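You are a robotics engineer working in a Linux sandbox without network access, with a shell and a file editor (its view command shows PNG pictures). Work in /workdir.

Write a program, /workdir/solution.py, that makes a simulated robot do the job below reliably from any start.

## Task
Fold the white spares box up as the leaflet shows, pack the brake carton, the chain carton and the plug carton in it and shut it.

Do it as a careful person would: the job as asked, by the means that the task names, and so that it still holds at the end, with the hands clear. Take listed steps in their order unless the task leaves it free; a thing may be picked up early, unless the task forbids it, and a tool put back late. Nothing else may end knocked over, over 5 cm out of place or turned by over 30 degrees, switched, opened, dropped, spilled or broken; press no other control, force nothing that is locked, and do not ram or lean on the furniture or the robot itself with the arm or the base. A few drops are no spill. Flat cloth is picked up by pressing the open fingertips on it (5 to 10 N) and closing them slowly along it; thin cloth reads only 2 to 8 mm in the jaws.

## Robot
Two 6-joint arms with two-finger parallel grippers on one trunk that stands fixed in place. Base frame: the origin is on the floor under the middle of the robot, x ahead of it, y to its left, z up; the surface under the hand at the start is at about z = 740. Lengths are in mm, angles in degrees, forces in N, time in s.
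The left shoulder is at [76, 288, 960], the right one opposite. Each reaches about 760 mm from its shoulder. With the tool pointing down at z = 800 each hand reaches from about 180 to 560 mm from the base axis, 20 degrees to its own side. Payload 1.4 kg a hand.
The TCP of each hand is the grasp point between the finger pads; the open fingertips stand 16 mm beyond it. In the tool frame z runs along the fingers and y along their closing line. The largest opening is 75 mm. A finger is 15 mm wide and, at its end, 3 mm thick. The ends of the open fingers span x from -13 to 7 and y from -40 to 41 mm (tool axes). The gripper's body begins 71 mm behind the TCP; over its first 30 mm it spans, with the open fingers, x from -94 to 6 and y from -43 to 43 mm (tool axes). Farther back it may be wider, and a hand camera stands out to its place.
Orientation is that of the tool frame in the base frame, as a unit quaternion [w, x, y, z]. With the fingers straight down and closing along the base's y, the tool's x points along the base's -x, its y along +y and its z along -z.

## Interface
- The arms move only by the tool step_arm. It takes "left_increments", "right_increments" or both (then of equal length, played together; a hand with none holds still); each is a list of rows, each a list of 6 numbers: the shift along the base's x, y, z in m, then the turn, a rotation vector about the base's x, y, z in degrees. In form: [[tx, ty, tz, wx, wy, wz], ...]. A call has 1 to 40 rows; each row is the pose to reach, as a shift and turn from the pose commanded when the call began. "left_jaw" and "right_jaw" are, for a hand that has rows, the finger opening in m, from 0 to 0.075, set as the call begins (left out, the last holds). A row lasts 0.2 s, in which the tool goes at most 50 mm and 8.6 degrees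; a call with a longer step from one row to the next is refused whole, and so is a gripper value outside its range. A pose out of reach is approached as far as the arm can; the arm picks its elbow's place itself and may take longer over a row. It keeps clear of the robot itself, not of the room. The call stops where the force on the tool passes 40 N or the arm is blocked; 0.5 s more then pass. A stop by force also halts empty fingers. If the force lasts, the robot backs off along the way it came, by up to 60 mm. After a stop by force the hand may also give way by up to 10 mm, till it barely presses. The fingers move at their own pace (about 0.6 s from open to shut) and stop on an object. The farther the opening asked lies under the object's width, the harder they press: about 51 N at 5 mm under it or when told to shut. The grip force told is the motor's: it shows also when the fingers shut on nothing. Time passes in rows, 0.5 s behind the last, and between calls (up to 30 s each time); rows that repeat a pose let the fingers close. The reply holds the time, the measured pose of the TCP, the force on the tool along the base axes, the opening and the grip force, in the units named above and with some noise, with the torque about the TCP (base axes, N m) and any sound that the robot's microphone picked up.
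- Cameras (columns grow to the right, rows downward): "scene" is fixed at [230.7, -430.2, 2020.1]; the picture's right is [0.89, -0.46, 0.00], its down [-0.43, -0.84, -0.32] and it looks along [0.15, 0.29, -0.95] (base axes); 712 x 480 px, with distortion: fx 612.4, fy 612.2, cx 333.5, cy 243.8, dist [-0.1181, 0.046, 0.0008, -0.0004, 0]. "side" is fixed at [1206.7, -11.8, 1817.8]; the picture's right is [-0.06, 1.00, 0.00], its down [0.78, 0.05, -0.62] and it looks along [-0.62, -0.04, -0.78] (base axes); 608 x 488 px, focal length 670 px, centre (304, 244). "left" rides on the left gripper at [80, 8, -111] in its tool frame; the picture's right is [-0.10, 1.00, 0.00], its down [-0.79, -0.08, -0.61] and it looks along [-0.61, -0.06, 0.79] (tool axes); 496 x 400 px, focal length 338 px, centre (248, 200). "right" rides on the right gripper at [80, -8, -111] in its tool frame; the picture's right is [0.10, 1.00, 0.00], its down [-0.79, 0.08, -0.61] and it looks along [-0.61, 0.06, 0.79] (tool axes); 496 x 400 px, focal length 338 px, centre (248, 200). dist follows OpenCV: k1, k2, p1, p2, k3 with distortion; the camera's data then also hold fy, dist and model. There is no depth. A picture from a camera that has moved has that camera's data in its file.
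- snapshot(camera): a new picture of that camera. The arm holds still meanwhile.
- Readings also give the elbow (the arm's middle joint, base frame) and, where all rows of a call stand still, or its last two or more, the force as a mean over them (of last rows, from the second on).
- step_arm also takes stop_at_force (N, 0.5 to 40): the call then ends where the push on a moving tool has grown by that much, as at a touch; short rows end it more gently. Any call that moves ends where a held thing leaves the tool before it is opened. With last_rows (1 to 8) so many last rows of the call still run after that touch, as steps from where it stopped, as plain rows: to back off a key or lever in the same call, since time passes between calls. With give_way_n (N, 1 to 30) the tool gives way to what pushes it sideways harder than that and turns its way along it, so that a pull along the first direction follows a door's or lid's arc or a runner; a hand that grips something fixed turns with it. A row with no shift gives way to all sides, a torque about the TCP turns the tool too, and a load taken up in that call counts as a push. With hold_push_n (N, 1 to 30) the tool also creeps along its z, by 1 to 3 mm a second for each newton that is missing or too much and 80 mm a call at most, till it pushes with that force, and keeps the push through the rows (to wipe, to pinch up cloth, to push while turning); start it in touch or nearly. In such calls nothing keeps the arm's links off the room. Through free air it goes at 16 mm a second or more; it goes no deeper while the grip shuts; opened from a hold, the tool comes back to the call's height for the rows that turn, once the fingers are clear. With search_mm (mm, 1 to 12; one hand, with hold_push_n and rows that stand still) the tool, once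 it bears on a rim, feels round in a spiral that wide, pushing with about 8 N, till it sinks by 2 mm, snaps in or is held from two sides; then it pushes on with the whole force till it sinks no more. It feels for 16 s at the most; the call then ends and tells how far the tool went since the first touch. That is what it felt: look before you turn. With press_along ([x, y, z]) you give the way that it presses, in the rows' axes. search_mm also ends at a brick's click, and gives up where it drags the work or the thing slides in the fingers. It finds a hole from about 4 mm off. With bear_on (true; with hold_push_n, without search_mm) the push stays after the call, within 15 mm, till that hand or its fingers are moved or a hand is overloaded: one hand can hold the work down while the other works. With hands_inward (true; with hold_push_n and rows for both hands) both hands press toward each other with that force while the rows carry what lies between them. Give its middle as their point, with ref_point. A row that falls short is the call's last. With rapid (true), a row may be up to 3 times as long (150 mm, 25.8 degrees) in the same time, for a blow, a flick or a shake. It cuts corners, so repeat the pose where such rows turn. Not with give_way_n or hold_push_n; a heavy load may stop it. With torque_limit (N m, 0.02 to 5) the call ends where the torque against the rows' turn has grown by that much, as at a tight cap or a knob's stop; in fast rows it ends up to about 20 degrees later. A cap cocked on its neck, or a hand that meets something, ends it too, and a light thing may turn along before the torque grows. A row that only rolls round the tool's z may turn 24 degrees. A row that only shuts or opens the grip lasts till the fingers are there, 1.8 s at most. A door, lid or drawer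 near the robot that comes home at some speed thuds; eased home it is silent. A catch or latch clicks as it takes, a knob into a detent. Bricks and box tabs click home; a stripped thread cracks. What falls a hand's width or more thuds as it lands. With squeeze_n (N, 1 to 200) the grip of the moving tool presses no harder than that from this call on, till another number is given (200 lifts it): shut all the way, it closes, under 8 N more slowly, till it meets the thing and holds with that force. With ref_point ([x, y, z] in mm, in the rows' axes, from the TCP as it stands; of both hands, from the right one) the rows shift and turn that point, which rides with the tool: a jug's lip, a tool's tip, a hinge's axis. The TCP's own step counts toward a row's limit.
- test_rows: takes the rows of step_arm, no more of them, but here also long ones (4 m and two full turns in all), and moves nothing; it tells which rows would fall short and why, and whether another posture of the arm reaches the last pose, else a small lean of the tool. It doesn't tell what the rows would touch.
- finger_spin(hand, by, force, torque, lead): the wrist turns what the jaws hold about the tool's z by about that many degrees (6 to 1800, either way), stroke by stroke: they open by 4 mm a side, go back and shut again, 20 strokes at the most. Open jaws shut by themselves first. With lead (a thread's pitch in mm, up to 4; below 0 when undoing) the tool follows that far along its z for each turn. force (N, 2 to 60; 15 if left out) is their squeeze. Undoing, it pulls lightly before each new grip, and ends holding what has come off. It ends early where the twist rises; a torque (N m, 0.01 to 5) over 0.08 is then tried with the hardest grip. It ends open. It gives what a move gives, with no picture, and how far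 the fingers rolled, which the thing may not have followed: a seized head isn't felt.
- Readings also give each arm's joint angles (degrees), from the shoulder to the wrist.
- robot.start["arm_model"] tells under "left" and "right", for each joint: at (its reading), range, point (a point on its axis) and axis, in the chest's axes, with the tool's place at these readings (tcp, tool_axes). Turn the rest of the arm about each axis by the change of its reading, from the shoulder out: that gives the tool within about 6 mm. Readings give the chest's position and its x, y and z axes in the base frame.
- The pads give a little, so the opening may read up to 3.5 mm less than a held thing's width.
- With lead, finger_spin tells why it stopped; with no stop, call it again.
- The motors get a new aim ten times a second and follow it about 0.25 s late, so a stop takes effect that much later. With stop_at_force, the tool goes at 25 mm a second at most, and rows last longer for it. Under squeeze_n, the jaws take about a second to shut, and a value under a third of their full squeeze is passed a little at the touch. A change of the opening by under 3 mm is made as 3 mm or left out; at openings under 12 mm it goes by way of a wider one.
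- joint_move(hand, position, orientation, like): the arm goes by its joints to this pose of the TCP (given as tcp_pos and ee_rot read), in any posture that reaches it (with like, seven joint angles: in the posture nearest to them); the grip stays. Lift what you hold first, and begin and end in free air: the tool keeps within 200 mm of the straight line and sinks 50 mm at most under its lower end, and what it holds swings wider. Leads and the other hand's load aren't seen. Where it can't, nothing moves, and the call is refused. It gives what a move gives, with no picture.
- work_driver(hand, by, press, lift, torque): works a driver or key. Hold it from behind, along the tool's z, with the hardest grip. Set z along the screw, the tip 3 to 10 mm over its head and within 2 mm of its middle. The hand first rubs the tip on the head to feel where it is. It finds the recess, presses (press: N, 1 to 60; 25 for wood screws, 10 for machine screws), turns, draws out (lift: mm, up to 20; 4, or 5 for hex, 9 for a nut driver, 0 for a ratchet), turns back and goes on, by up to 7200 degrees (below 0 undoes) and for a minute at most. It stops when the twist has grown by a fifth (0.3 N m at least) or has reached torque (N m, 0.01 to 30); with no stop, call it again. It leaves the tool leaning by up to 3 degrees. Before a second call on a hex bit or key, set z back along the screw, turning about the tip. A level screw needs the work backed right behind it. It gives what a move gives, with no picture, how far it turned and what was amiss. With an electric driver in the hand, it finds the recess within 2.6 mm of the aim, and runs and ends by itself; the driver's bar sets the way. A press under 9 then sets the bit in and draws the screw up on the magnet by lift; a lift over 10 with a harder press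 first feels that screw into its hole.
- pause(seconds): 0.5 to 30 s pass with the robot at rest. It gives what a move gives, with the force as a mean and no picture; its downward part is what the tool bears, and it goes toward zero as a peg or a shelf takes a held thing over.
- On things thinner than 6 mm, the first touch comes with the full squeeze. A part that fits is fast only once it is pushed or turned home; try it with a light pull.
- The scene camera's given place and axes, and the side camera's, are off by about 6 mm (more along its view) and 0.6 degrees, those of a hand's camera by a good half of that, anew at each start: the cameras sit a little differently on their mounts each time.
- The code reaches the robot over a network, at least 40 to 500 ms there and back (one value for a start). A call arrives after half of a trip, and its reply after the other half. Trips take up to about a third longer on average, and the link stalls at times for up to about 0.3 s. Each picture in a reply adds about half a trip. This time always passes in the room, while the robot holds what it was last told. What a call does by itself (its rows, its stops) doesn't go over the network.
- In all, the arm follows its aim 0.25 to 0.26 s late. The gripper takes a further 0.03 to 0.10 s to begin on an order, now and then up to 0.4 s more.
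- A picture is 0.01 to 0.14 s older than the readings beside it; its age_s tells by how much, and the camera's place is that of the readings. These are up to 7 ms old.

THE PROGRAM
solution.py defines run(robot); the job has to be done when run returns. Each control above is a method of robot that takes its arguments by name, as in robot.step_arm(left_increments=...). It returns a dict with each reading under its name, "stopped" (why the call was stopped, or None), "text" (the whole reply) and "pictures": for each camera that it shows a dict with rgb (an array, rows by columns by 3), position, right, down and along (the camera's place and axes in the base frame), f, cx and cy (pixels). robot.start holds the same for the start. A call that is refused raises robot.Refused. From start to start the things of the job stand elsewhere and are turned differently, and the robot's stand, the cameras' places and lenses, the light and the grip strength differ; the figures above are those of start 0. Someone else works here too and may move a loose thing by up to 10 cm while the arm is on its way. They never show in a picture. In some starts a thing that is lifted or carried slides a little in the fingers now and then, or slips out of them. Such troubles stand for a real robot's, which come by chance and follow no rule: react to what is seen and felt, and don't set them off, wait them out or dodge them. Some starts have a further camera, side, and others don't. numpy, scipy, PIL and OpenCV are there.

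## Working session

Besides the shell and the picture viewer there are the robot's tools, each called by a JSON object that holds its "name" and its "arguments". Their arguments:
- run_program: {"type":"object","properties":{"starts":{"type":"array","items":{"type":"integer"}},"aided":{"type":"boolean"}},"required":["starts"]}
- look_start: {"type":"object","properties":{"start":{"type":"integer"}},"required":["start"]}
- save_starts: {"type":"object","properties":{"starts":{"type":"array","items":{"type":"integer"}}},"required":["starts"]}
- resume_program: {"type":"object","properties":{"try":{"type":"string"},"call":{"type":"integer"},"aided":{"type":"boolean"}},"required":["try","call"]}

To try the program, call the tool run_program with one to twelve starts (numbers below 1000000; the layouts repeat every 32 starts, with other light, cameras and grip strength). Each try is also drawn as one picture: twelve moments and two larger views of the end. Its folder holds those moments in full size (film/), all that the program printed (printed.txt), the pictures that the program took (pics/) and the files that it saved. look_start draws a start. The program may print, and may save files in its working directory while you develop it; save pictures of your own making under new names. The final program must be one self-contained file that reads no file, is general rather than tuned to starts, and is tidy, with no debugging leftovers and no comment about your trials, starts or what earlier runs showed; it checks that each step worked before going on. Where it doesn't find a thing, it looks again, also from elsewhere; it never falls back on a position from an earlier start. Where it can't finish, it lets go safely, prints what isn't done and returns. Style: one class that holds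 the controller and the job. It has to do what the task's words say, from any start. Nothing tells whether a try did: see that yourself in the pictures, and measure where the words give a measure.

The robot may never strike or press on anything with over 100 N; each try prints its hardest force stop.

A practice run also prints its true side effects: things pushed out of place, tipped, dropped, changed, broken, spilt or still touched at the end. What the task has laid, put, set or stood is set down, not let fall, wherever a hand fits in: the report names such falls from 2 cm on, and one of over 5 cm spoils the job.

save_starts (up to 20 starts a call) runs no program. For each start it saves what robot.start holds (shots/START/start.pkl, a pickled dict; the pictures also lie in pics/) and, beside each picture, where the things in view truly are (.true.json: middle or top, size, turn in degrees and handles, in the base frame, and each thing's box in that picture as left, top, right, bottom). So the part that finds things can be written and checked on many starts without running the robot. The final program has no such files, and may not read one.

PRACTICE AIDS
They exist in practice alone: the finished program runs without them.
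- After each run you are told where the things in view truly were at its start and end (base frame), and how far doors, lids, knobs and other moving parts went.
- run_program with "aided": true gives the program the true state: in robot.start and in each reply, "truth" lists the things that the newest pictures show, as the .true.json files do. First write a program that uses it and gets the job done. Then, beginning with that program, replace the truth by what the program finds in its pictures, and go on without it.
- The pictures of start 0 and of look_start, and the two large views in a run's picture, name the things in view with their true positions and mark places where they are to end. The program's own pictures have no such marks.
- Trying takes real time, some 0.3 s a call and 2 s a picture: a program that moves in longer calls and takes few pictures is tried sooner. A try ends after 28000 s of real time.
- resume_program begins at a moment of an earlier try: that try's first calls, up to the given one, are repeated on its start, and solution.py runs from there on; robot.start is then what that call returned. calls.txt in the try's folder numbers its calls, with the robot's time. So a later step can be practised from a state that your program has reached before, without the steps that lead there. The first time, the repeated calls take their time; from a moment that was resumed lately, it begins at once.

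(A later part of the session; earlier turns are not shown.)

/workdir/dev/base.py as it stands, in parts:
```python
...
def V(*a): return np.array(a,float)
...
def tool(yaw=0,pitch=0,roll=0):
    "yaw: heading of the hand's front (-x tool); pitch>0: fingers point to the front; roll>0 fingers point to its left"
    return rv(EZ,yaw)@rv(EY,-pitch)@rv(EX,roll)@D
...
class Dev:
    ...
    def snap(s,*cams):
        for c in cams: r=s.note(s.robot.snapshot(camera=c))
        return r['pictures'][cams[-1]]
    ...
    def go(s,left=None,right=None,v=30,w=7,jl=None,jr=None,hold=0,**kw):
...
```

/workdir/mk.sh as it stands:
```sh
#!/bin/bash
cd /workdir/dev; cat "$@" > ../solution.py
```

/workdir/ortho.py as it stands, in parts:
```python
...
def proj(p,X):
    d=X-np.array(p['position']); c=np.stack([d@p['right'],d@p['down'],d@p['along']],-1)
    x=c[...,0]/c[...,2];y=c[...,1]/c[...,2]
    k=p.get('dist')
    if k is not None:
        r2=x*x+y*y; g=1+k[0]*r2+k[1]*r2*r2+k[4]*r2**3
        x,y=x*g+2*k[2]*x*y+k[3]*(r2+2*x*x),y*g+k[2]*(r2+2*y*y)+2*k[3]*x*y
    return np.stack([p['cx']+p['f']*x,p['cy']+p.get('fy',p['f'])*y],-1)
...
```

View /tmp/a.png

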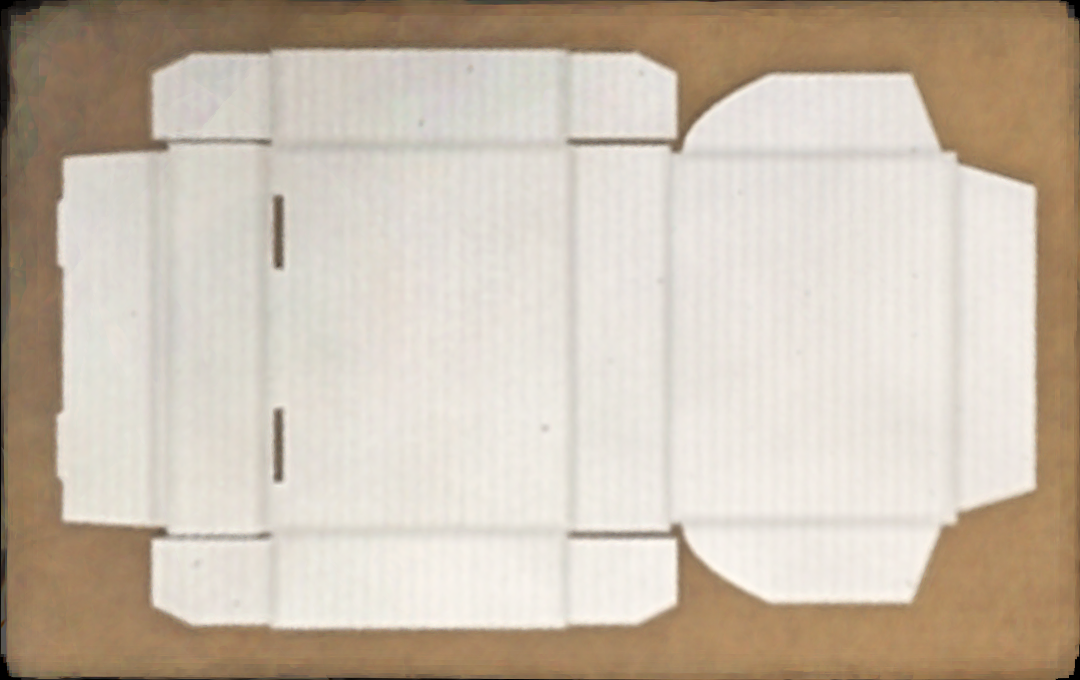

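```bash
cd /workdir; cat > dev/e5.py <<'E'
import pickle
def run(robot):
    s=Dev(robot); out=[]
    def shot(h,tag):
        pic=s.snap(h); out.append(dict(h=h,tag=tag,pic=pic,r={k:v for k,v in s.r.items() if k!='pictures'},c=s.c.copy(),yaw=s.yaw))
    s.go(left=(V(280,480,1000),tool(40)),right=(V(280,-450,1000),tool(-30)))
    s.snap('scene'); out.append(dict(h='scene',pic=s.snap('scene'),c=s.c.copy(),yaw=s.yaw))
    for h,J,poses in (('left',V(60,300,0),[((0,0,110),0,0,0),((0,0,40),0,0,0),((0,0,50),0,0,40),((0,0,50),0,0,-40),((0,0,50),0,35,0),((0,0,50),0,-15,0),((0,0,50),70,0,0),((0,0,50),-70,0,0),((-60,80,50),0,0,0),((90,60,50),0,15,0),((0,0,40),0,0,0)]),
                      ('right',V(60,-300,0),[((0,-30,110),0,30,0),((0,-30,40),0,30,0),((0,-30,60),0,45,0),((-40,-110,50),0,10,0)])):
        for d,y,p,r in poses:
            t=s.c+V(*d); az=np.degrees(np.arctan2(*(t-J)[1::-1])); R=tool(az+y,p,r)
            s.go(**{h:(t-16*R[:,2],R)},v=35,w=8,hold=1); shot(h,(d,y,p,r))
        if h=='left': s.go(left=[(s.c+V(0,0,150),tool(0)),(V(280,480,1000),tool(40))],v=40,w=8)
    s.go(right=[s.cmd['right']],jr=0,hold=3); shot('right','shut')
    pickle.dump((out,{k:v for k,v in robot.start.items() if k!='pictures'}),open('data.pkl','wb'))
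E
./mk.sh base.py e5.py
```

```text
(no output)
```

{"name": "run_program", "arguments": {"starts": [0,13,26,14], "aided": true}}

```text
start 0: the program ran to its end; ended at 54 s after 36 calls; force stops 0; side effects: none; picture: runs/023_start0/film.png
truly, at the start (base frame, mm): white spares box middle [360.0, 78.0, 741.0], turned -78.0 degrees; brake carton middle [439.0, -321.0, 762.0], turned 18.0 degrees; white spares box inside top [362.0, 79.0, 743.0], turned -78.0 degrees; chain carton middle [419.0, -238.0, 761.0], turned 8.0 degrees; plug carton middle [398.0, -156.0, 763.0], turned 17.0 degrees; white spares box front wall middle [262.0, 58.0, 741.0], turned to -0.0 degrees (shut 90.0, open 0.0); spares board middle [420.0, -243.0, 746.0], turned 14.0 degrees; white spares box wall top middle [235.0, 52.0, 741.0], turned to -0.0 degrees (shut 90.0, open 0.0); white spares box inner wall middle [208.0, 47.0, 741.0], turned to 0.0 degrees (shut 90.0, open 0.0); white spares box left side middle [335.0, 196.0, 741.0], turned to 0.0 degrees (shut 90.0, open 0.0); white spares box right side middle [385.0, -40.0, 741.0], turned to 0.0 degrees (shut 90.0, open 0.0); white spares box left front ear middle [235.0, 175.0, 741.0], turned to -0.0 degrees (shut 90.0, open 0.0); white spares box right front ear middle [285.0, -61.0, 741.0], turned to -0.0 degrees (shut 90.0, open 0.0); white spares box back wall middle [459.0, 99.0, 741.0], turned to -0.0 degrees (shut 90.0, open 0.0); white spares box left back ear middle [434.0, 217.0, 741.0], turned to 0.0 degrees (shut 90.0, open 0.0); white spares box right back ear middle [483.0, -19.0, 741.0], turned to 0.0 degrees (shut 90.0, open 0.0)
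truly, at the end (base frame, mm): white spares box middle [360.0, 78.0, 741.0], turned -78.0 degrees; brake carton middle [439.0, -321.0, 762.0], turned 18.0 degrees; white spares box inside top [362.0, 79.0, 743.0], turned -78.0 degrees; chain carton middle [419.0, -238.0, 761.0], turned 8.0 degrees; plug carton middle [398.0, -156.0, 763.0], turned 17.0 degrees; white spares box right front ear middle [285.0, -61.0, 741.0], turned to -0.0 degrees (shut 90.0, open 0.0); white spares box right side middle [385.0, -40.0, 741.0], turned to 0.0 degrees (shut 90.0, open 0.0); white spares box front wall middle [262.0, 58.0, 741.0], turned to -0.0 degrees (shut 90.0, open 0.0); white spares box wall top middle [235.0, 52.0, 741.0], turned to -0.0 degrees (shut 90.0, open 0.0); white spares box inner wall middle [208.0, 47.0, 741.0], turned to 0.0 degrees (shut 90.0, open 0.0); white spares box right back ear middle [483.0, -19.0, 741.0], turned to 0.0 degrees (shut 90.0, open 0.0); white spares box back wall middle [459.0, 99.0, 741.0], turned to -0.0 degrees (shut 90.0, open 0.0); white spares box left front ear middle [235.0, 175.0, 741.0], turned to -0.0 degrees (shut 90.0, open 0.0); white spares box left side middle [335.0, 196.0, 741.0], turned to 0.0 degrees (shut 90.0, open 0.0); spares board middle [420.0, -243.0, 746.0], turned 14.0 degrees; white spares box right lid wing middle [578.0, 11.0, 741.0], turned to 0.0 degrees (shut 90.0, open 0.0)
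truly, parts that move: white spares box front wall turns from 90 (shut) to 0 (open) degrees: -0 at the start, -0 to -0 on the way, -0 at the end; white spares box wall top turns from 90 (shut) to 0 (open) degrees: -0 at the start, -0 to -0 on the way, -0 at the end; white spares box inner wall turns from 90 (shut) to 0 (open) degrees: 0 at the start, 0 to 0 on the way, 0 at the end; white spares box left side turns from 90 (shut) to 0 (open) degrees: 0 at the start, 0 to 0 on the way, 0 at the end; white spares box right side turns from 90 (shut) to 0 (open) degrees: 0 at the start, 0 to 0 on the way, 0 at the end; white spares box left front ear turns from 90 (shut) to 0 (open) degrees: -0 at the start, -0 to -0 on the way, -0 at the end; white spares box right front ear turns from 90 (shut) to 0 (open) degrees: -0 at the start, -0 to -0 on the way, -0 at the end; white spares box back wall turns from 90 (shut) to 0 (open) degrees: -0 at the start, -0 to -0 on the way, -0 at the end

start 13: the program ran to its end; ended at 44 s after 36 calls; force stops 0; side effects: none; picture: runs/023_start13/film.png
truly, at the start (base frame, mm): white spares box middle [397.0, 111.0, 741.0], turned -88.0 degrees; brake carton middle [489.0, -150.0, 762.0], turned 101.0 degrees; white spares box inside top [399.0, 111.0, 743.0], turned -88.0 degrees; chain carton middle [405.0, -161.0, 761.0], turned 91.0 degrees; plug carton middle [321.0, -171.0, 763.0], turned 100.0 degrees; white spares box front wall middle [296.0, 106.0, 741.0], turned to -0.0 degrees (shut 90.0, open 0.0); white spares box wall top middle [269.0, 105.0, 741.0], turned to -0.0 degrees (shut 90.0, open 0.0); white spares box inner wall middle [242.0, 104.0, 741.0], turned to -0.0 degrees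 (shut 90.0, open 0.0); white spares box left front ear middle [289.0, 227.0, 741.0], turned to -0.0 degrees (shut 90.0, open 0.0); white spares box right front ear middle [300.0, -14.0, 741.0], turned to -0.0 degrees (shut 90.0, open 0.0); white spares box left side middle [392.0, 231.0, 741.0], turned to 0.0 degrees (shut 90.0, open 0.0); white spares box right side middle [402.0, -10.0, 741.0], turned to 0.0 degrees (shut 90.0, open 0.0); white spares box back wall middle [498.0, 115.0, 741.0], turned to -0.0 degrees (shut 90.0, open 0.0); white spares box left back ear middle [492.0, 235.0, 741.0], turned to 0.0 degrees (shut 90.0, open 0.0); white spares box right back ear middle [502.0, -5.0, 741.0], turned to 0.0 degrees (shut 90.0, open 0.0); white spares box lid middle [593.0, 119.0, 741.0], turned to 0.0 degrees (shut 90.0, open 0.0)
truly, at the end (base frame, mm): white spares box middle [397.0, 111.0, 741.0], turned -88.0 degrees; brake carton middle [489.0, -150.0, 762.0], turned 101.0 degrees; white spares box inside top [399.0, 111.0, 743.0], turned -88.0 degrees; chain carton middle [405.0, -161.0, 761.0], turned 91.0 degrees; plug carton middle [321.0, -171.0, 763.0], turned 100.0 degrees; white spares box right side middle [402.0, -10.0, 741.0], turned to 0.0 degrees (shut 90.0, open 0.0); white spares box right front ear middle [300.0, -14.0, 741.0], turned to -0.0 degrees (shut 90.0, open 0.0); white spares box front wall middle [296.0, 106.0, 741.0], turned to -0.0 degrees (shut 90.0, open 0.0); white spares box right back ear middle [502.0, -5.0, 741.0], turned to 0.0 degrees (shut 90.0, open 0.0); white spares box wall top middle [269.0, 105.0, 741.0], turned to -0.0 degrees (shut 90.0, open 0.0); spares board middle [410.0, -160.0, 746.0], turned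 97.0 degrees; white spares box inner wall middle [242.0, 104.0, 741.0], turned to -0.0 degrees (shut 90.0, open 0.0); white spares box back wall middle [498.0, 115.0, 741.0], turned to -0.0 degrees (shut 90.0, open 0.0); white spares box right lid wing middle [601.0, 9.0, 741.0], turned to 0.0 degrees (shut 90.0, open 0.0); white spares box left side middle [392.0, 231.0, 741.0], turned to 0.0 degrees (shut 90.0, open 0.0); white spares box left front ear middle [289.0, 227.0, 741.0], turned to -0.0 degrees (shut 90.0, open 0.0)
truly, parts that move: white spares box front wall turns from 90 (shut) to 0 (open) degrees: -0 at the start, -0 to -0 on the way, -0 at the end; white spares box wall top turns from 90 (shut) to 0 (open) degrees: -0 at the start, -0 to -0 on the way, -0 at the end; white spares box inner wall turns from 90 (shut) to 0 (open) degrees: -0 at the start, -0 to -0 on the way, -0 at the end; white spares box left front ear turns from 90 (shut) to 0 (open) degrees: -0 at the start, -0 to -0 on the way, -0 at the end; white spares box right front ear turns from 90 (shut) to 0 (open) degrees: -0 at the start, -0 to -0 on the way, -0 at the end; white spares box left side turns from 90 (shut) to 0 (open) degrees: 0 at the start, 0 to 0 on the way, 0 at the end; white spares box right side turns from 90 (shut) to 0 (open) degrees: 0 at the start, 0 to 0 on the way, 0 at the end; white spares box back wall turns from 90 (shut) to 0 (open) degrees: -0 at the start, -0 to -0 on the way, -0 at the end

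start 26: the program ran to its end; ended at 46 s after 36 calls; force stops 0; side effects: none; picture: runs/023_start26/film.png
truly, at the start (base frame, mm): white spares box middle [358.0, 90.0, 741.0], turned -100.0 degrees; brake carton middle [397.0, -354.0, 762.0], turned 6.0 degrees; white spares box inside top [359.0, 90.0, 743.0], turned -100.0 degrees; chain carton middle [394.0, -270.0, 761.0], turned -4.0 degrees; plug carton middle [390.0, -185.0, 763.0], turned 5.0 degrees; white spares box right front ear middle [237.0, -12.0, 741.0], turned to -0.0 degrees (shut 90.0, open 0.0); white spares box right side middle [338.0, -29.0, 741.0], turned to 0.0 degrees (shut 90.0, open 0.0); spares board middle [394.0, -275.0, 746.0], turned 2.0 degrees; white spares box front wall middle [258.0, 107.0, 741.0], turned to -0.0 degrees (shut 90.0, open 0.0); white spares box wall top middle [231.0, 111.0, 741.0], turned to -0.0 degrees (shut 90.0, open 0.0); white spares box inner wall middle [205.0, 116.0, 741.0], turned to -0.0 degrees (shut 90.0, open 0.0); white spares box right back ear middle [437.0, -45.0, 741.0], turned to 0.0 degrees (shut 90.0, open 0.0); white spares box back wall middle [457.0, 73.0, 741.0], turned to -0.0 degrees (shut 90.0, open 0.0); white spares box left front ear middle [277.0, 226.0, 741.0], turned to -0.0 degrees (shut 90.0, open 0.0); white spares box left side middle [378.0, 209.0, 741.0], turned to 0.0 degrees (shut 90.0, open 0.0); white spares box right lid wing middle [536.0, -52.0, 741.0], turned to 0.0 degrees (shut 90.0, open 0.0)
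truly, at the end (base frame, mm): white spares box middle [358.0, 90.0, 741.0], turned -100.0 degrees; brake carton middle [397.0, -354.0, 762.0], turned 6.0 degrees; white spares box inside top [359.0, 90.0, 743.0], turned -100.0 degrees; chain carton middle [394.0, -270.0, 761.0], turned -4.0 degrees; plug carton middle [390.0, -185.0, 763.0], turned 5.0 degrees; white spares box right side middle [338.0, -29.0, 741.0], turned to 0.0 degrees (shut 90.0, open 0.0); white spares box right front ear middle [237.0, -12.0, 741.0], turned to -0.0 degrees (shut 90.0, open 0.0); white spares box right back ear middle [437.0, -45.0, 741.0], turned to 0.0 degrees (shut 90.0, open 0.0); white spares box front wall middle [258.0, 107.0, 741.0], turned to -0.0 degrees (shut 90.0, open 0.0); white spares box wall top middle [231.0, 111.0, 741.0], turned to -0.0 degrees (shut 90.0, open 0.0); white spares box back wall middle [457.0, 73.0, 741.0], turned to -0.0 degrees (shut 90.0, open 0.0); white spares box inner wall middle [205.0, 116.0, 741.0], turned to -0.0 degrees (shut 90.0, open 0.0); white spares box right lid wing middle [536.0, -52.0, 741.0], turned to 0.0 degrees (shut 90.0, open 0.0); white spares box left side middle [378.0, 209.0, 741.0], turned to 0.0 degrees (shut 90.0, open 0.0); white spares box lid middle [551.0, 58.0, 741.0], turned to 0.0 degrees (shut 90.0, open 0.0); spares board middle [394.0, -275.0, 746.0], turned 2.0 degrees
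truly, parts that move: white spares box right front ear turns from 90 (shut) to 0 (open) degrees: -0 at the start, -0 to -0 on the way, -0 at the end; white spares box right side turns from 90 (shut) to 0 (open) degrees: 0 at the start, 0 to 0 on the way, 0 at the end; white spares box front wall turns from 90 (shut) to 0 (open) degrees: -0 at the start, -0 to -0 on the way, -0 at the end; white spares box wall top turns from 90 (shut) to 0 (open) degrees: -0 at the start, -0 to -0 on the way, -0 at the end; white spares box inner wall turns from 90 (shut) to 0 (open) degrees: -0 at the start, -0 to -0 on the way, -0 at the end; white spares box right back ear turns from 90 (shut) to 0 (open) degrees: 0 at the start, 0 to 0 on the way, 0 at the end; white spares box back wall turns from 90 (shut) to 0 (open) degrees: -0 at the start, -0 to -0 on the way, -0 at the end; white spares box left front ear turns from 90 (shut) to 0 (open) degrees: -0 at the start, -0 to -0 on the way, -0 at the end

start 14: the program ran to its end; ended at 62 s after 36 calls; force stops 0; side effects: none; picture: runs/023_start14/film.png
truly, at the start (base frame, mm): white spares box middle [390.0, 134.0, 741.0], turned -60.0 degrees; brake carton middle [452.0, -107.0, 762.0], turned 125.0 degrees; white spares box inside top [392.0, 135.0, 743.0], turned -60.0 degrees; chain carton middle [379.0, -150.0, 761.0], turned 115.0 degrees; plug carton middle [306.0, -194.0, 763.0], turned 124.0 degrees; white spares box front wall middle [303.0, 84.0, 741.0], turned to -0.0 degrees (shut 90.0, open 0.0); white spares box wall top middle [279.0, 70.0, 741.0], turned to -0.0 degrees (shut 90.0, open 0.0); white spares box inner wall middle [255.0, 57.0, 741.0], turned to 0.0 degrees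 (shut 90.0, open 0.0); white spares box left front ear middle [241.0, 188.0, 741.0], turned to -0.0 degrees (shut 90.0, open 0.0); white spares box left side middle [330.0, 239.0, 741.0], turned to 0.0 degrees (shut 90.0, open 0.0); spares board middle [384.0, -148.0, 746.0], turned 121.0 degrees; white spares box right front ear middle [361.0, -22.0, 741.0], turned to -0.0 degrees (shut 90.0, open 0.0); white spares box right side middle [450.0, 29.0, 741.0], turned to 0.0 degrees (shut 90.0, open 0.0); white spares box back wall middle [478.0, 184.0, 741.0], turned to -0.0 degrees (shut 90.0, open 0.0); white spares box left back ear middle [418.0, 288.0, 741.0], turned to 0.0 degrees (shut 90.0, open 0.0); white spares box right back ear middle [537.0, 79.0, 741.0], turned to 0.0 degrees (shut 90.0, open 0.0)
truly, at the end (base frame, mm): white spares box middle [390.0, 134.0, 741.0], turned -60.0 degrees; brake carton middle [452.0, -107.0, 762.0], turned 125.0 degrees; white spares box inside top [392.0, 135.0, 743.0], turned -60.0 degrees; chain carton middle [379.0, -150.0, 761.0], turned 115.0 degrees; plug carton middle [306.0, -194.0, 763.0], turned 124.0 degrees; white spares box right front ear middle [361.0, -22.0, 741.0], turned to -0.0 degrees (shut 90.0, open 0.0); white spares box front wall middle [303.0, 84.0, 741.0], turned to -0.0 degrees (shut 90.0, open 0.0); white spares box wall top middle [279.0, 70.0, 741.0], turned to -0.0 degrees (shut 90.0, open 0.0); white spares box inner wall middle [255.0, 57.0, 741.0], turned to 0.0 degrees (shut 90.0, open 0.0); white spares box right side middle [450.0, 29.0, 741.0], turned to 0.0 degrees (shut 90.0, open 0.0); spares board middle [384.0, -148.0, 746.0], turned 121.0 degrees; white spares box left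 front ear middle [241.0, 188.0, 741.0], turned to -0.0 degrees (shut 90.0, open 0.0); white spares box right back ear middle [537.0, 79.0, 741.0], turned to 0.0 degrees (shut 90.0, open 0.0); white spares box back wall middle [478.0, 184.0, 741.0], turned to -0.0 degrees (shut 90.0, open 0.0); white spares box left side middle [330.0, 239.0, 741.0], turned to 0.0 degrees (shut 90.0, open 0.0); white spares box left back ear middle [418.0, 288.0, 741.0], turned to 0.0 degrees (shut 90.0, open 0.0)
truly, parts that move: white spares box front wall turns from 90 (shut) to 0 (open) degrees: -0 at the start, -0 to -0 on the way, -0 at the end; white spares box wall top turns from 90 (shut) to 0 (open) degrees: -0 at the start, -0 to -0 on the way, -0 at the end; white spares box inner wall turns from 90 (shut) to 0 (open) degrees: 0 at the start, 0 to 0 on the way, 0 at the end; white spares box left front ear turns from 90 (shut) to 0 (open) degrees: -0 at the start, -0 to -0 on the way, -0 at the end; white spares box left side turns from 90 (shut) to 0 (open) degrees: 0 at the start, 0 to 0 on the way, 0 at the end; white spares box right front ear turns from 90 (shut) to 0 (open) degrees: -0 at the start, -0 to -0 on the way, -0 at the end; white spares box right side turns from 90 (shut) to 0 (open) degrees: 0 at the start, 0 to 0 on the way, 0 at the end; white spares box back wall turns from 90 (shut) to 0 (open) degrees: -0 at the start, -0 to -0 on the way, -0 at the end
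```

```bash
cd /workdir; ls -la --time-style=full-iso runs | tail -5; ls runs/023*
```

```text
drwxr-xr-x  4 agent agent 4096 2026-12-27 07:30:53.865327518 +0000 022_start0
drwxr-xr-x  4 agent agent 4096 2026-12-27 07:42:03.421351989 +0000 023_start0
drwxr-xr-x  4 agent agent 4096 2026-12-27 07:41:46.293351363 +0000 023_start13
drwxr-xr-x  4 agent agent 4096 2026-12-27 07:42:06.537352103 +0000 023_start14
drwxr-xr-x  4 agent agent 4096 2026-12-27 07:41:52.497351590 +0000 023_start26
runs/023_start0:
calls.txt
data.pkl
film
film.png
pics
printed.txt
solution.py

runs/023_start13:
calls.txt
data.pkl
film
film.png
pics
printed.txt
solution.py

runs/023_start14:
calls.txt
data.pkl
film
film.png
pics
printed.txt
solution.py

runs/023_start26:
calls.txt
data.pkl
film
film.png
pics
printed.txt
solution.py
```

```bash
cd /workdir
cat > dev/geo.py <<'E'
import cv2
import numpy as np
from scipy.spatial import cKDTree
from scipy.spatial.transform import Rotation

TABLE = 740.0
CARD = 3.0
EX, EY, EZ = np.eye(3)


# ---------------------------------------------------------------- geometry

def vec(*values):
    return np.array(values, float)


def unit(v):
    return v / np.linalg.norm(v, axis=-1, keepdims=True)


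def turn(axis, degrees):
    return Rotation.from_rotvec(unit(np.asarray(axis, float)) * np.radians(degrees)).as_matrix()


def rotvec(matrix):
    return Rotation.from_matrix(matrix).as_rotvec(degrees=True)


def matrix(degrees):
    return Rotation.from_rotvec(np.array(degrees, float), degrees=True).as_matrix()


def polar(degrees):
    return vec(np.cos(np.radians(degrees)), np.sin(np.radians(degrees)), 0)


def bearing(v):
    return np.degrees(np.arctan2(v[1], v[0]))


def wrap(degrees):
    return (degrees + 180) % 360 - 180


def tool(heading=0.0, pitch=0.0, roll=0.0):
    """Tool axes. The hand's front faces the heading; the fingers point down, by pitch to the front, by roll to its left."""
    return turn(EZ, heading) @ turn(EY, -pitch) @ turn(EX, roll) @ np.diag([-1.0, 1.0, -1.0])


# ---------------------------------------------------------------- the blank
# Box frame: origin under the middle of the floor, x to the right, y to the lid, z up.

def mirrored(points):
    return [(-x, y) for x, y in points]


def symmetric(points):
    return points + mirrored(points)[::-1]


def blank_panels():
    """name: (parent, a point of the crease, direction from the crease into the panel, convex outline)."""
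    panels = {
        'floor': (None, (0, 0), (0, 1), symmetric([(96.5, -76.5), (96.5, 76.5)])),
        'front': ('floor', (0, -76.5), (0, -1), symmetric([(96.5, -124.5), (96.5, -76.5)])),
        'top': ('front', (0, -124.5), (0, -1), symmetric([(93.5, -130.8), (93.5, -124.5)])),
        'inner': ('top', (0, -130.8), (0, -1), symmetric([(91, -178), (93.5, -130.8)])),
        'back': ('floor', (0, 76.5), (0, 1), symmetric([(96.5, 76.5), (96.5, 124.8)])),
        'lid': ('back', (0, 124.8), (0, 1), symmetric([(92.7, 124.8), (92.7, 268)])),
        'flap': ('lid', (0, 268), (0, 1), symmetric([(86, 268), (76, 308)])),
    }
    for side, sign in (('left', -1), ('right', 1)):
        flip = mirrored if sign < 0 else list
        panels[side + ' side'] = ('floor', (sign * 96.5, 0), (sign, 0),
                                  flip([(96.5, -73.5), (144.5, -73.5), (144.5, 73.5), (96.5, 73.5)]))
        panels[side + ' front ear'] = (side + ' side', (0, -73.5), (0, -1),
                                       flip([(100, -73.5), (100, -133.5), (133, -133.5), (143, -113), (143, -73.5)]))
        panels[side + ' back ear'] = (side + ' side', (0, 73.5), (0, 1),
                                      flip([(100, 73.5), (143, 73.5), (143, 109), (133, 128.5), (100, 128.5)]))
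        panels[side + ' wing'] = ('lid', (sign * 92.7, 0), (sign, 0),
                                  flip([(92.7, 130.5), (100, 132.5), (109, 139), (116, 147), (125, 161), (132.5, 176),
                                        (132.5, 245), (92.7, 261)]))
    return panels


PANELS = blank_panels()
CREASES = [name for name in PANELS if name != 'floor']


def anticlockwise(points):
    points = np.array(points, float)
    return points if cv2.contourArea(points.astype(np.float32), True) > 0 else points[::-1]


OUTLINES = {name: anticlockwise(panel[3]) for name, panel in PANELS.items()}


def within(outline, xy, margin=0.0):
    """Which of the flat points lie within a convex anticlockwise outline."""
    along = unit(np.roll(outline, -1, 0) - outline)
    outward = np.stack([along[:, 1], -along[:, 0]], 1)
    return (xy @ outward.T - (outline * outward).sum(1) < margin).all(-1)


def rim_samples(step=5.0):
    """Points on the rims of all panels: panel, flat place, outward direction, whether the rim is a cut."""
    rims = [(name, outline, 1) for name, outline in OUTLINES.items()]
    for sign in (-1, 1):
        slot = [(sign * 35, -72.7), (sign * 71.5, -72.7), (sign * 71.5, -68.3), (sign * 35, -68.3)]
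        rims.append(('floor', anticlockwise(slot), -1))
    rows = []
    for name, outline, facing in rims:
        for a, b in zip(outline, np.roll(outline, -1, 0)):
            count = max(1, round(np.linalg.norm(b - a) / step))
            along = unit(b - a)
            outward = facing * vec(along[1], -along[0])
            for share in (np.arange(count) + 0.5) / count:
                point = a + share * (b - a)
                cut = facing < 0 or not any(within(o, point + outward) for o in OUTLINES.values())
                if name == 'inner' and outward[1] < -0.9 and 36 < abs(point[0]) < 70:
                    point = point + CARD * outward
                rows.append((list(PANELS).index(name), *point, *outward, cut))
    rows = np.array(rows, float)
    flat = np.zeros((len(rows), 1))
    return rows[:, 0].astype(int), np.hstack([rows[:, 1:3], flat]), np.hstack([rows[:, 3:5], flat]), rows[:, 5] > 0


RIM_PANEL, RIM_POINT, RIM_OUT, RIM_CUT = rim_samples()


def panel_frames(angles):
    """For each panel the rotation and shift that take its flat mid-plane into the box frame."""
    frames = {}
    for name, (parent, point, inward, _) in PANELS.items():
        if parent is None:
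            frames[name] = np.eye(3), vec(0, 0, CARD / 2)
            continue
        rot, shift = frames[parent]
        fold, point = turn(np.cross(vec(*inward, 0), EZ), angles[name]), vec(*point, 0)
        frames[name] = rot @ fold, shift + rot @ (point - fold @ point)
    return frames


def card_depth(frames, eye, rays):
    """Per panel, at how many ray lengths from the eye each ray meets it (infinite where it does not)."""
    depths = []
    for name, (rot, shift) in frames.items():
        origin, along = (eye - shift) @ rot, rays @ rot
        origin[2] -= np.sign(origin[2]) * CARD / 2
        reach = -origin[2] / np.where(np.abs(along[:, 2]) < 1e-9, 1e-9, along[:, 2])
        hit = within(OUTLINES[name], origin[:2] + reach[:, None] * along[:, :2], 0.3) & (reach > 0)
        depths.append(np.where(hit, reach, np.inf))
    return np.array(depths)


# ---------------------------------------------------------------- pictures

class View:
    """A picture with its camera."""

    def __init__(self, picture):
        self.rgb = np.asarray(picture['rgb'], np.float32)
        self.eye = vec(*picture['position'])
        axes = np.array([picture['right'], picture['down'], picture['along']], float).T
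        self.axes = Rotation.from_matrix(axes).as_matrix()
        self.focal = vec(picture['f'], picture.get('fy', picture['f']))
        self.centre = vec(picture['cx'], picture['cy'])
        self.dist = vec(*(picture.get('dist') or np.zeros(5)))
        self.blind = np.zeros(self.rgb.shape[:2], np.uint8)

    def project(self, points):
        local = (points - self.eye) @ self.axes
        depth = np.maximum(local[..., 2], 1.0)
        x, y = local[..., 0] / depth, local[..., 1] / depth
        k1, k2, p1, p2, k3 = self.dist
        r2 = np.minimum(x * x + y * y, 1.5)
        gain = 1 + r2 * (k1 + r2 * (k2 + r2 * k3))
        x, y = x * gain + 2 * p1 * x * y + p2 * (r2 + 2 * x * x), y * gain + p1 * (r2 + 2 * y * y) + 2 * p2 * x * y
        return np.stack([x, y], -1) * self.focal + self.centre

    def sees(self, pixels, border=4):
        height, width = self.blind.shape
        u, v = np.round(pixels).astype(int).T
        inside = (u >= border) & (u < width - border) & (v >= border) & (v < height - border)
        return inside & (self.blind[np.clip(v, 0, height - 1), np.clip(u, 0, width - 1)] == 0)

    def hide(self, points, margin):
        """Leave out the part of the picture that a convex body covers."""
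        hull = cv2.convexHull(np.round(np.clip(self.project(points), -3000, 3000)).astype(np.int32))
        cv2.fillPoly(self.blind, [hull], 1)
        cv2.polylines(self.blind, [hull], True, 1, 2 * margin)

    def balanced(self):
        """The picture scaled so that the white card is about 1 in each colour."""
        smooth = cv2.GaussianBlur(self.rgb, (0, 0), 1.5).reshape(-1, 3)
        blue = smooth[:, 2]
        bright = smooth[blue >= 0.9 * np.percentile(blue, 98)]
        return self.rgb / np.median(bright, 0)

    def card_edges(self):
        """Places where white card borders on brown (the table or a cut edge), and the directions out of the card."""
        colour = cv2.GaussianBlur(self.balanced(), (0, 0), 0.8)
        level = np.sqrt(colour[..., 2])
        gx, gy = (cv2.Sobel(level, cv2.CV_32F, *order, scale=1 / 8) for order in ((1, 0), (0, 1)))
        strength = np.hypot(gx, gy)
        v, u = np.nonzero((strength > 0.018) & (self.blind == 0))
        place = np.stack([u, v], 1).astype(np.float32)
        out = -np.stack([gx[v, u], gy[v, u]], 1) / strength[v, u, None]

        def at(image, offset):
            spots = place + offset * out
            height, width = level.shape
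            x, y = np.clip(spots[:, 0], 0, width - 1.001), np.clip(spots[:, 1], 0, height - 1.001)
            i, j = y.astype(int), x.astype(int)
            a, b = y - i, x - j
            return (image[i, j] * (1 - b) + image[i, j + 1] * b) * (1 - a) + (image[i + 1, j] * (1 - b) + image[i + 1, j + 1] * b) * a

        before, here, after = at(strength, -1), strength[v, u], at(strength, 1)
        brown = (colour[..., 0] - colour[..., 2]) / (colour[..., 0] + colour[..., 2] + 0.04)
        inner = at(brown, -3.5)
        outer = np.maximum(at(brown, 1.5), at(brown, 3))
        keep = (here >= before) & (here > after) & (inner < 0.16) & (outer > inner + 0.06) & (at(colour[..., 2], -3) > 0.3)
        shift = 0.5 * (before - after) / np.minimum(before - 2 * here + after, -1e-6)
        return (place + np.clip(shift, -0.5, 0.5)[:, None] * out)[keep].astype(float), out[keep].astype(float)


class Match:
    """The fit of the blank's rims to the edges in a view."""

    def __init__(self, view, rot, origin, angles, pivot, spread, loose):
        """spread: doubt of the pose (three turns about the pivot, three shifts); loose: doubt of single creases."""
        self.view, self.start, self.pivot = view, (rot, origin, dict(angles)), pivot
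        self.loose = list(loose)
        self.spread = vec(*spread, *loose.values())
        self.edges, self.normals = view.card_edges()
        self.change = np.zeros(len(self.spread))
        self.found = self.share = 0
        self.doubt = self.spread.copy()

    def state(self, change=None):
        change = self.change if change is None else change
        rot, origin, angles = self.start
        tilt = matrix(change[:3])
        angles = {**angles, **{name: angles[name] + c for name, c in zip(self.loose, change[6:])}}
        return tilt @ rot, self.pivot + tilt @ (origin - self.pivot) + change[3:6], angles

    def rims(self, change, chosen=slice(None), face=None):
        """Rim points on the faces that the camera sees, in the box frame, with their outward and face directions."""
        rot, origin, angles = self.state(change)
        frames = panel_frames(angles)
        rots, shifts = (np.array(part)[RIM_PANEL[chosen]] for part in zip(*frames.values()))
        points = np.einsum('nij,nj->ni', rots, RIM_POINT[chosen]) + shifts
        eye = (self.view.eye - origin) @ rot
        if face is None:
            face = np.sign(((eye - points) * rots[:, :, 2]).sum(1))
        normal = face[:, None] * rots[:, :, 2]
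        return points + CARD / 2 * normal, np.einsum('nij,nj->ni', rots, RIM_OUT[chosen]), normal, face, frames, eye

    def pixels(self, change, points):
        rot, origin, _ = self.state(change)
        return self.view.project(origin + points @ rot.T)

    def visible(self, change):
        """The rim points that should show as edges, their pixels and their outward directions in the picture."""
        points, out, normal, face, frames, eye = self.rims(change)
        pixels = self.pixels(change, points)
        rays = points - eye
        keep = self.view.sees(pixels) & (-(unit(rays) * normal).sum(1) > 0.08)
        chosen = np.flatnonzero(keep)
        nearest = card_depth(frames, eye, rays[chosen]).min(0)
        beyond = card_depth(frames, eye, (rays + 2 * out - CARD * normal)[chosen]).min(0)
        clear = nearest > 1 - 2.5 / np.linalg.norm(rays[chosen], axis=1)
        chosen = chosen[clear & (RIM_CUT[chosen] | np.isinf(beyond))]
        points, out, pixels = points[chosen], out[chosen], pixels[chosen]
        along = self.pixels(change, points + np.cross(normal[chosen], out)) - pixels
        across = unit(np.stack([along[:, 1], -along[:, 0]], 1) + 1e-9)
        across *= np.sign((across * (self.pixels(change, points + out) - pixels)).sum(1))[:, None]
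        return chosen, face[chosen], pixels, across

    def refine(self, change, scales):
        """Gauss-Newton steps on the nearest edges, with a tolerance in pixels that shrinks."""
        found, share, doubt = 0, 0.0, self.spread
        for scale in scales:
            chosen, face, pixels, across = self.visible(change)
            if len(chosen) < 8:
                return change, 0, 0.0, self.spread
            weight = 2.0 * max(scale, 2.0)
            tree = cKDTree(np.hstack([self.edges, weight * self.normals]))
            distance, index = tree.query(np.hstack([pixels, weight * across]))
            miss = ((self.edges[index] - pixels) * across).sum(1)
            trust = np.clip(1 - (distance / (2.5 * scale)) ** 2, 0, None) ** 2
            slopes = np.stack([((self.pixels(c, self.rims(c, chosen, face)[0]) - pixels) * across).sum(1) / 0.01
                               for c in change + 0.01 * np.eye(len(change))], 1)
            noise = 2.0 * scale
            normal = slopes.T @ (slopes * trust[:, None]) / noise ** 2 + np.diag(self.spread ** -2)
            change = change + np.linalg.solve(normal, slopes.T @ (trust * miss) / noise ** 2 - change / self.spread ** 2)
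            found, share, doubt = (distance < 2.5).sum(), (distance < 2.5).mean(), np.sqrt(np.diag(np.linalg.inv(normal)))
        return change, found, share, doubt

    def solve(self, guesses=((),), scales=(14, 10, 7, 5, 3.5, 2.5, 1.8, 1.3, 1.3)):
        if len(self.edges) < 20:
            return self
        for guess in guesses:
            start = np.zeros(len(self.spread))
            start[:len(guess)] = guess
            change, found, share, doubt = self.refine(start, scales)
            if found > self.found:
                self.change, self.found, self.share, self.doubt = change, found, share, doubt
            if self.share > 0.75:
                break
        return self


def finger_body(width, sign):
    """Corners of one finger in tool axes."""
    half = width / 2
    corners = [(6, half, 16), (-6, half, 16), (6, half + 3, 16), (-6, half + 3, 16), (6, half + 12, -15),
               (6, half, -70), (6, half + 30, -62), (-88, half, -62), (-88, half + 30, -62)]
    return np.array(corners) * vec(1, sign, 1)


PALM = np.array([(x, y, z) for x in (9, -94) for y in (-80, 80) for z in (-66, -85)], float)
E
cat > t1.py <<'E'
import sys,pickle,time; sys.path.insert(0,'dev')
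from geo import *
np.set_printoptions(precision=1,suppress=True,linewidth=200)
def mat(q): return Rotation.from_quat([q[1],q[2],q[3],q[0]]).as_matrix()
def draw(m):
    im=m.view.rgb[...,::-1].astype(np.uint8).copy(); im[m.view.blind>0]//=2; im[m.view.blind>0]+=np.uint8([40,0,0])
    for u,v in m.edges: im[int(round(v))%im.shape[0],int(round(u))%im.shape[1]]=(0,200,0)
    for u,v in m.visible(m.change)[2]: cv2.circle(im,(int(round(u)),int(round(v))),1,(0,0,255),-1)
    return im
if __name__=='__main__':
  res={}
  for S in sys.argv[1:]:
    out,st=pickle.load(open(f'runs/023_start{S}/data.pkl','rb')); ims=[]; res[S]=[]
    for o in out[1:]:
        h=o['h']; v=View(o['pic']); p=vec(*o['r'][h+'_tcp_pos']); R=mat(o['r'][h+'_ee_rot'])
        for b in (finger_body(o['r'][h+'_width'],1),finger_body(o['r'][h+'_width'],-1),PALM): v.hide(p+b@R.T,8)
        t=time.time(); m=Match(v,turn(EZ,o['yaw']),o['c'],dict.fromkeys(CREASES,0.),p,[4,4,4,10,10,10],{}).solve()
        print(S,h[0],o['tag'],m.found,round(m.share,2),'err',-m.change,'tool',-R.T@m.change[:3],-R.T@m.change[3:],'sd',m.doubt,round(time.time()-t,1))
        ims.append(cv2.resize(cv2.rotate(draw(m),cv2.ROTATE_180),None,fx=.7,fy=.7,interpolation=cv2.INTER_AREA)); res[S].append((m.change,m.doubt,m.share))
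    cv2.imwrite('/tmp/a.png',np.vstack([np.hstack(ims[i:i+4]) for i in range(0,16,4)]))
  pickle.dump(res,open('/tmp/res.pkl','wb'))
E
python3 t1.py 0
```

```text
0 l ((0, 0, 110), 0, 0, 0) 117 0.72 err [-1.4 -3.2  0.2 -1.  -9.9 -3. ] tool [-0.7 -3.4 -0.2] [-5.  -8.6  3. ] sd [0.8 0.4 0.3 1.5 2.  1.6] 0.1
0 l ((0, 0, 40), 0, 0, 0) 61 0.63 err [-0.9 -2.6 -0.2  0.5 -8.8  0.2] tool [-0.8 -2.6  0.2] [-5.6 -6.9 -0.2] sd [1.1 1.  0.8 1.8 1.9 4.3] 0.1
0 l ((0, 0, 50), 0, 0, 40) 150 0.86 err [ -2.3  -2.4   0.2  -3.4 -11.1  -6.1] tool [ 0.4 -2.4 -2.2] [ -3.9 -12.3  -2.3] sd [0.2 0.2 0.2 0.3 0.6 0.8] 0.1
0 l ((0, 0, 50), 0, 0, -40) 79 0.62 err [-0.2 -4.1  0.4  1.1 -2.9 -3.4] tool [-2.3 -2.9  1.8] [-2.6  0.8  3.7] sd [1.  0.4 0.8 2.2 4.8 4.6] 0.1
0 l ((0, 0, 50), 0, 35, 0) 103 0.75 err [-1.2 -2.9  0.3 -2.1 -6.8  8.6] tool [-0.8 -3.   0.2] [-6.8 -6.7 -5.7] sd [0.6 0.6 0.9 0.5 3.2 3.1] 0.1
0 l ((0, 0, 50), 0, -15, 0) 23 0.44 err [ 0.1 -1.3 -0.1  3.4 -8.9 -1.5] tool [-0.9 -0.9 -0.1] [-8.2 -5.1 -0.6] sd [2.1 3.  1.7 4.6 2.9 8. ] 0.1
0 l ((0, 0, 50), 70, 0, 0) 60 0.92 err [-1.2 -3.5 -0.2  0.3 -4.7 -1.1] tool [ 2.9 -2.3  0.2] [ 2.3 -4.1  1.1] sd [0.4 0.7 0.5 1.3 1.3 1. ] 0.1
0 l ((0, 0, 50), -70, 0, 0) 76 0.66 err [-1.6 -3.   0.4 -4.  -9.9 -1. ] tool [-3.3 -0.7 -0.4] [-10.6  -1.1   1. ] sd [0.5 0.3 0.4 1.1 1.2 1.3] 0.1
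0 l ((-60, 80, 50), 0, 0, 0) 67 0.7 err [-1.1 -3.3  0.2  0.3 -8.4 -1.5] tool [-0.8 -3.4 -0.2] [-4.5 -7.   1.5] sd [0.5 0.9 0.2 0.9 0.6 2. ] 0.1
0 l ((90, 60, 50), 0, 15, 0) 117 0.87 err [-0.6 -3.2  0.1  1.  -5.8  3.3] tool [-0.7 -3.2  0. ] [-3.9 -5.  -2.4] sd [0.3 0.2 0.2 1.  0.6 1. ] 0.1
0 l ((0, 0, 40), 0, 0, 0) 59 0.63 err [-0.9 -2.6 -0.1  0.6 -8.2 -0. ] tool [-0.8 -2.7  0.1] [-5.4 -6.2  0.1] sd [1.1 0.9 0.8 1.8 1.9 4.2] 0.1
0 r ((0, -30, 110), 0, 30, 0) 168 0.84 err [ 0.8  0.3 -2.1 -2.1  1.1 -5.3] tool [ 0.4 -0.4  2.2] [3.1 2.3 4.4] sd [0.2 0.2 0.2 0.8 0.8 0.7] 0.1
0 r ((0, -30, 40), 0, 30, 0) 134 0.82 err [ 0.7  0.3 -2.1 -2.   0.  -5.1] tool [ 0.5 -0.4  2.2] [3.6 1.5 3.8] sd [0.2 0.1 0.2 0.4 0.5 0.7] 0.1
0 r ((0, -30, 60), 0, 45, 0) 154 0.83 err [ 1.   0.8 -1.6 -1.8  0.2 -3.5] tool [ 0.2 -0.2  2. ] [3.2 1.5 1.8] sd [0.2 0.1 0.3 0.7 0.7 0.7] 0.1
0 r ((-40, -110, 50), 0, 10, 0) 76 0.66 err [ 0.4 -0.7 -2.3 -2.4 -0.2 -7.4] tool [ 0.6 -0.8  2.2] [3.1 1.6 6.9] sd [0.4 0.7 0.2 1.1 0.4 1.4] 0.1
0 r shut 174 0.87 err [ 0.3 -0.6 -2.5 -2.6 -0.7 -7.2] tool [ 0.7 -0.6  2.4] [3.5 1.4 6.7] sd [0.2 0.2 0.1 0.5 0.3 1. ] 0.1
```

View /tmp/a.png

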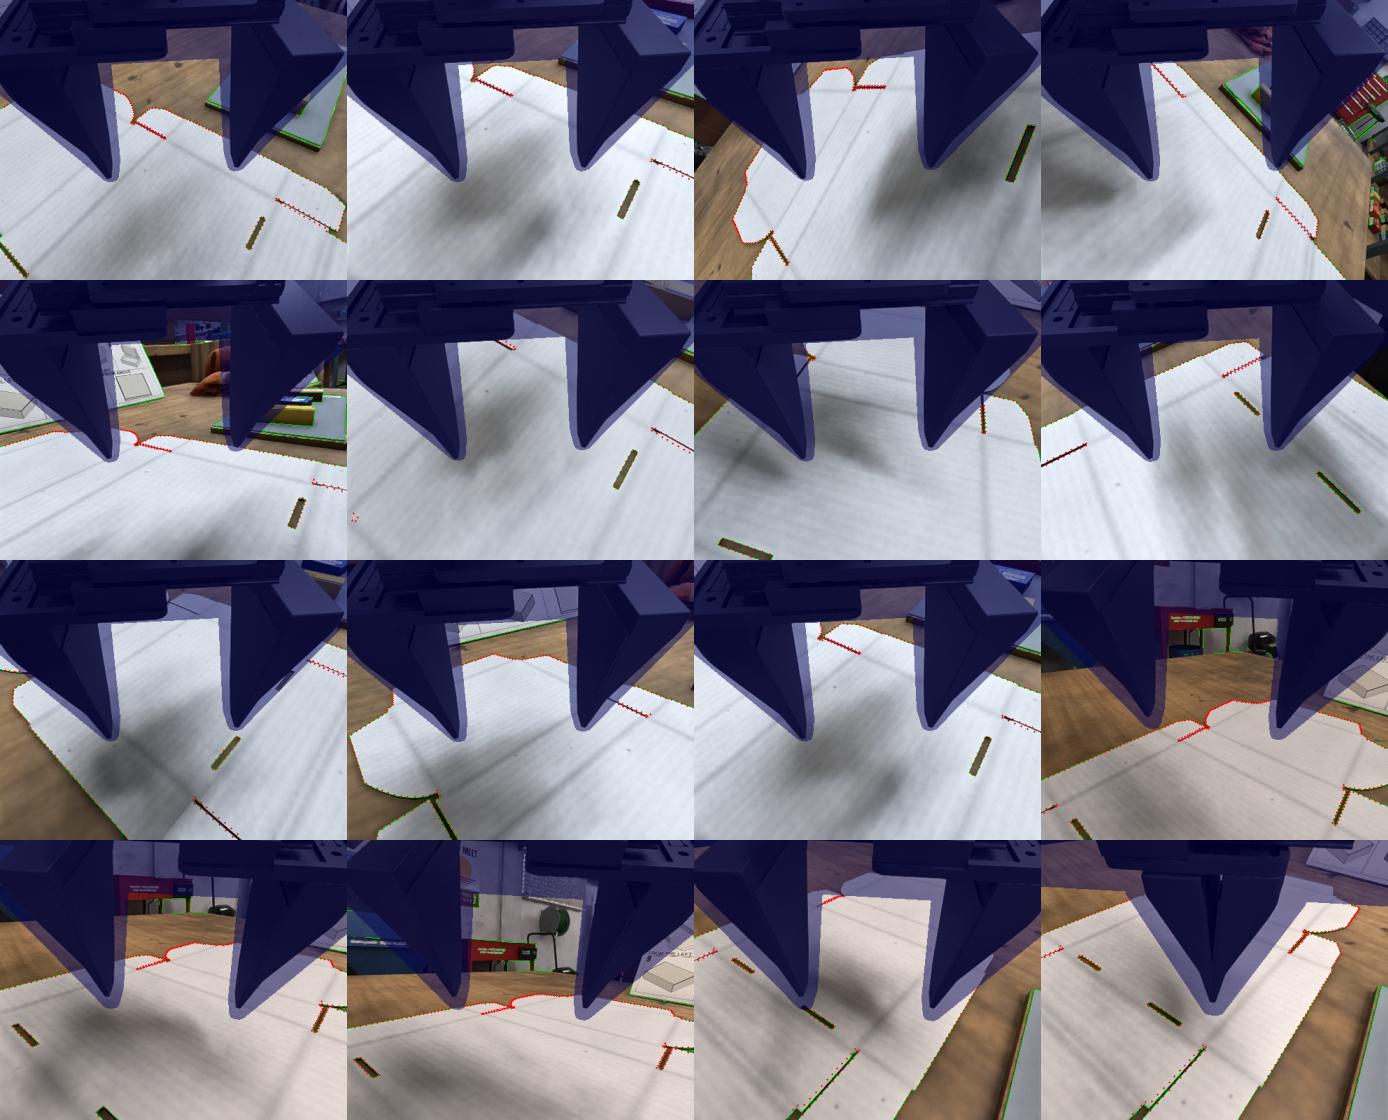

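```bash
cd /workdir; cat > t2.py <<'E'
from t1 import *
rows=[]
for S in (0,13,26,14):
    out,st=pickle.load(open(f'runs/023_start{S}/data.pkl','rb')); ims=[]
    for i in (2,13,16):
        o=out[i];h=o['h']; v=View(o['pic']); p=vec(*o['r'][h+'_tcp_pos']); R=mat(o['r'][h+'_ee_rot']); w=o['r'][h+'_width']
        for sg in ((1,-1) if w>10 else (1,)):
            P=v.project(p+finger_body(w,sg)[:4]@R.T); c=np.round(P.mean(0)).astype(int)
            im=(np.clip(v.rgb[c[1]-25:c[1]+35,c[0]-30:c[0]+30,::-1]/255,0,1)**0.6*255).astype(np.uint8); im=cv2.resize(im,None,fx=4,fy=4,interpolation=cv2.INTER_CUBIC)
            for q in P: cv2.circle(im,tuple(np.round((q-c+[30,25]+.5)*4).astype(int).tolist()),2,(0,0,255),-1)
            ims.append(im)
    ims.append(cv2.resize(out[16]['pic']['rgb'][0:160,180:340,::-1],(240,240),interpolation=cv2.INTER_CUBIC))
    rows.append(np.hstack(ims))
cv2.imwrite('/tmp/a.png',np.vstack(rows))
E
python3 t2.py
```

```text
(no output)
```

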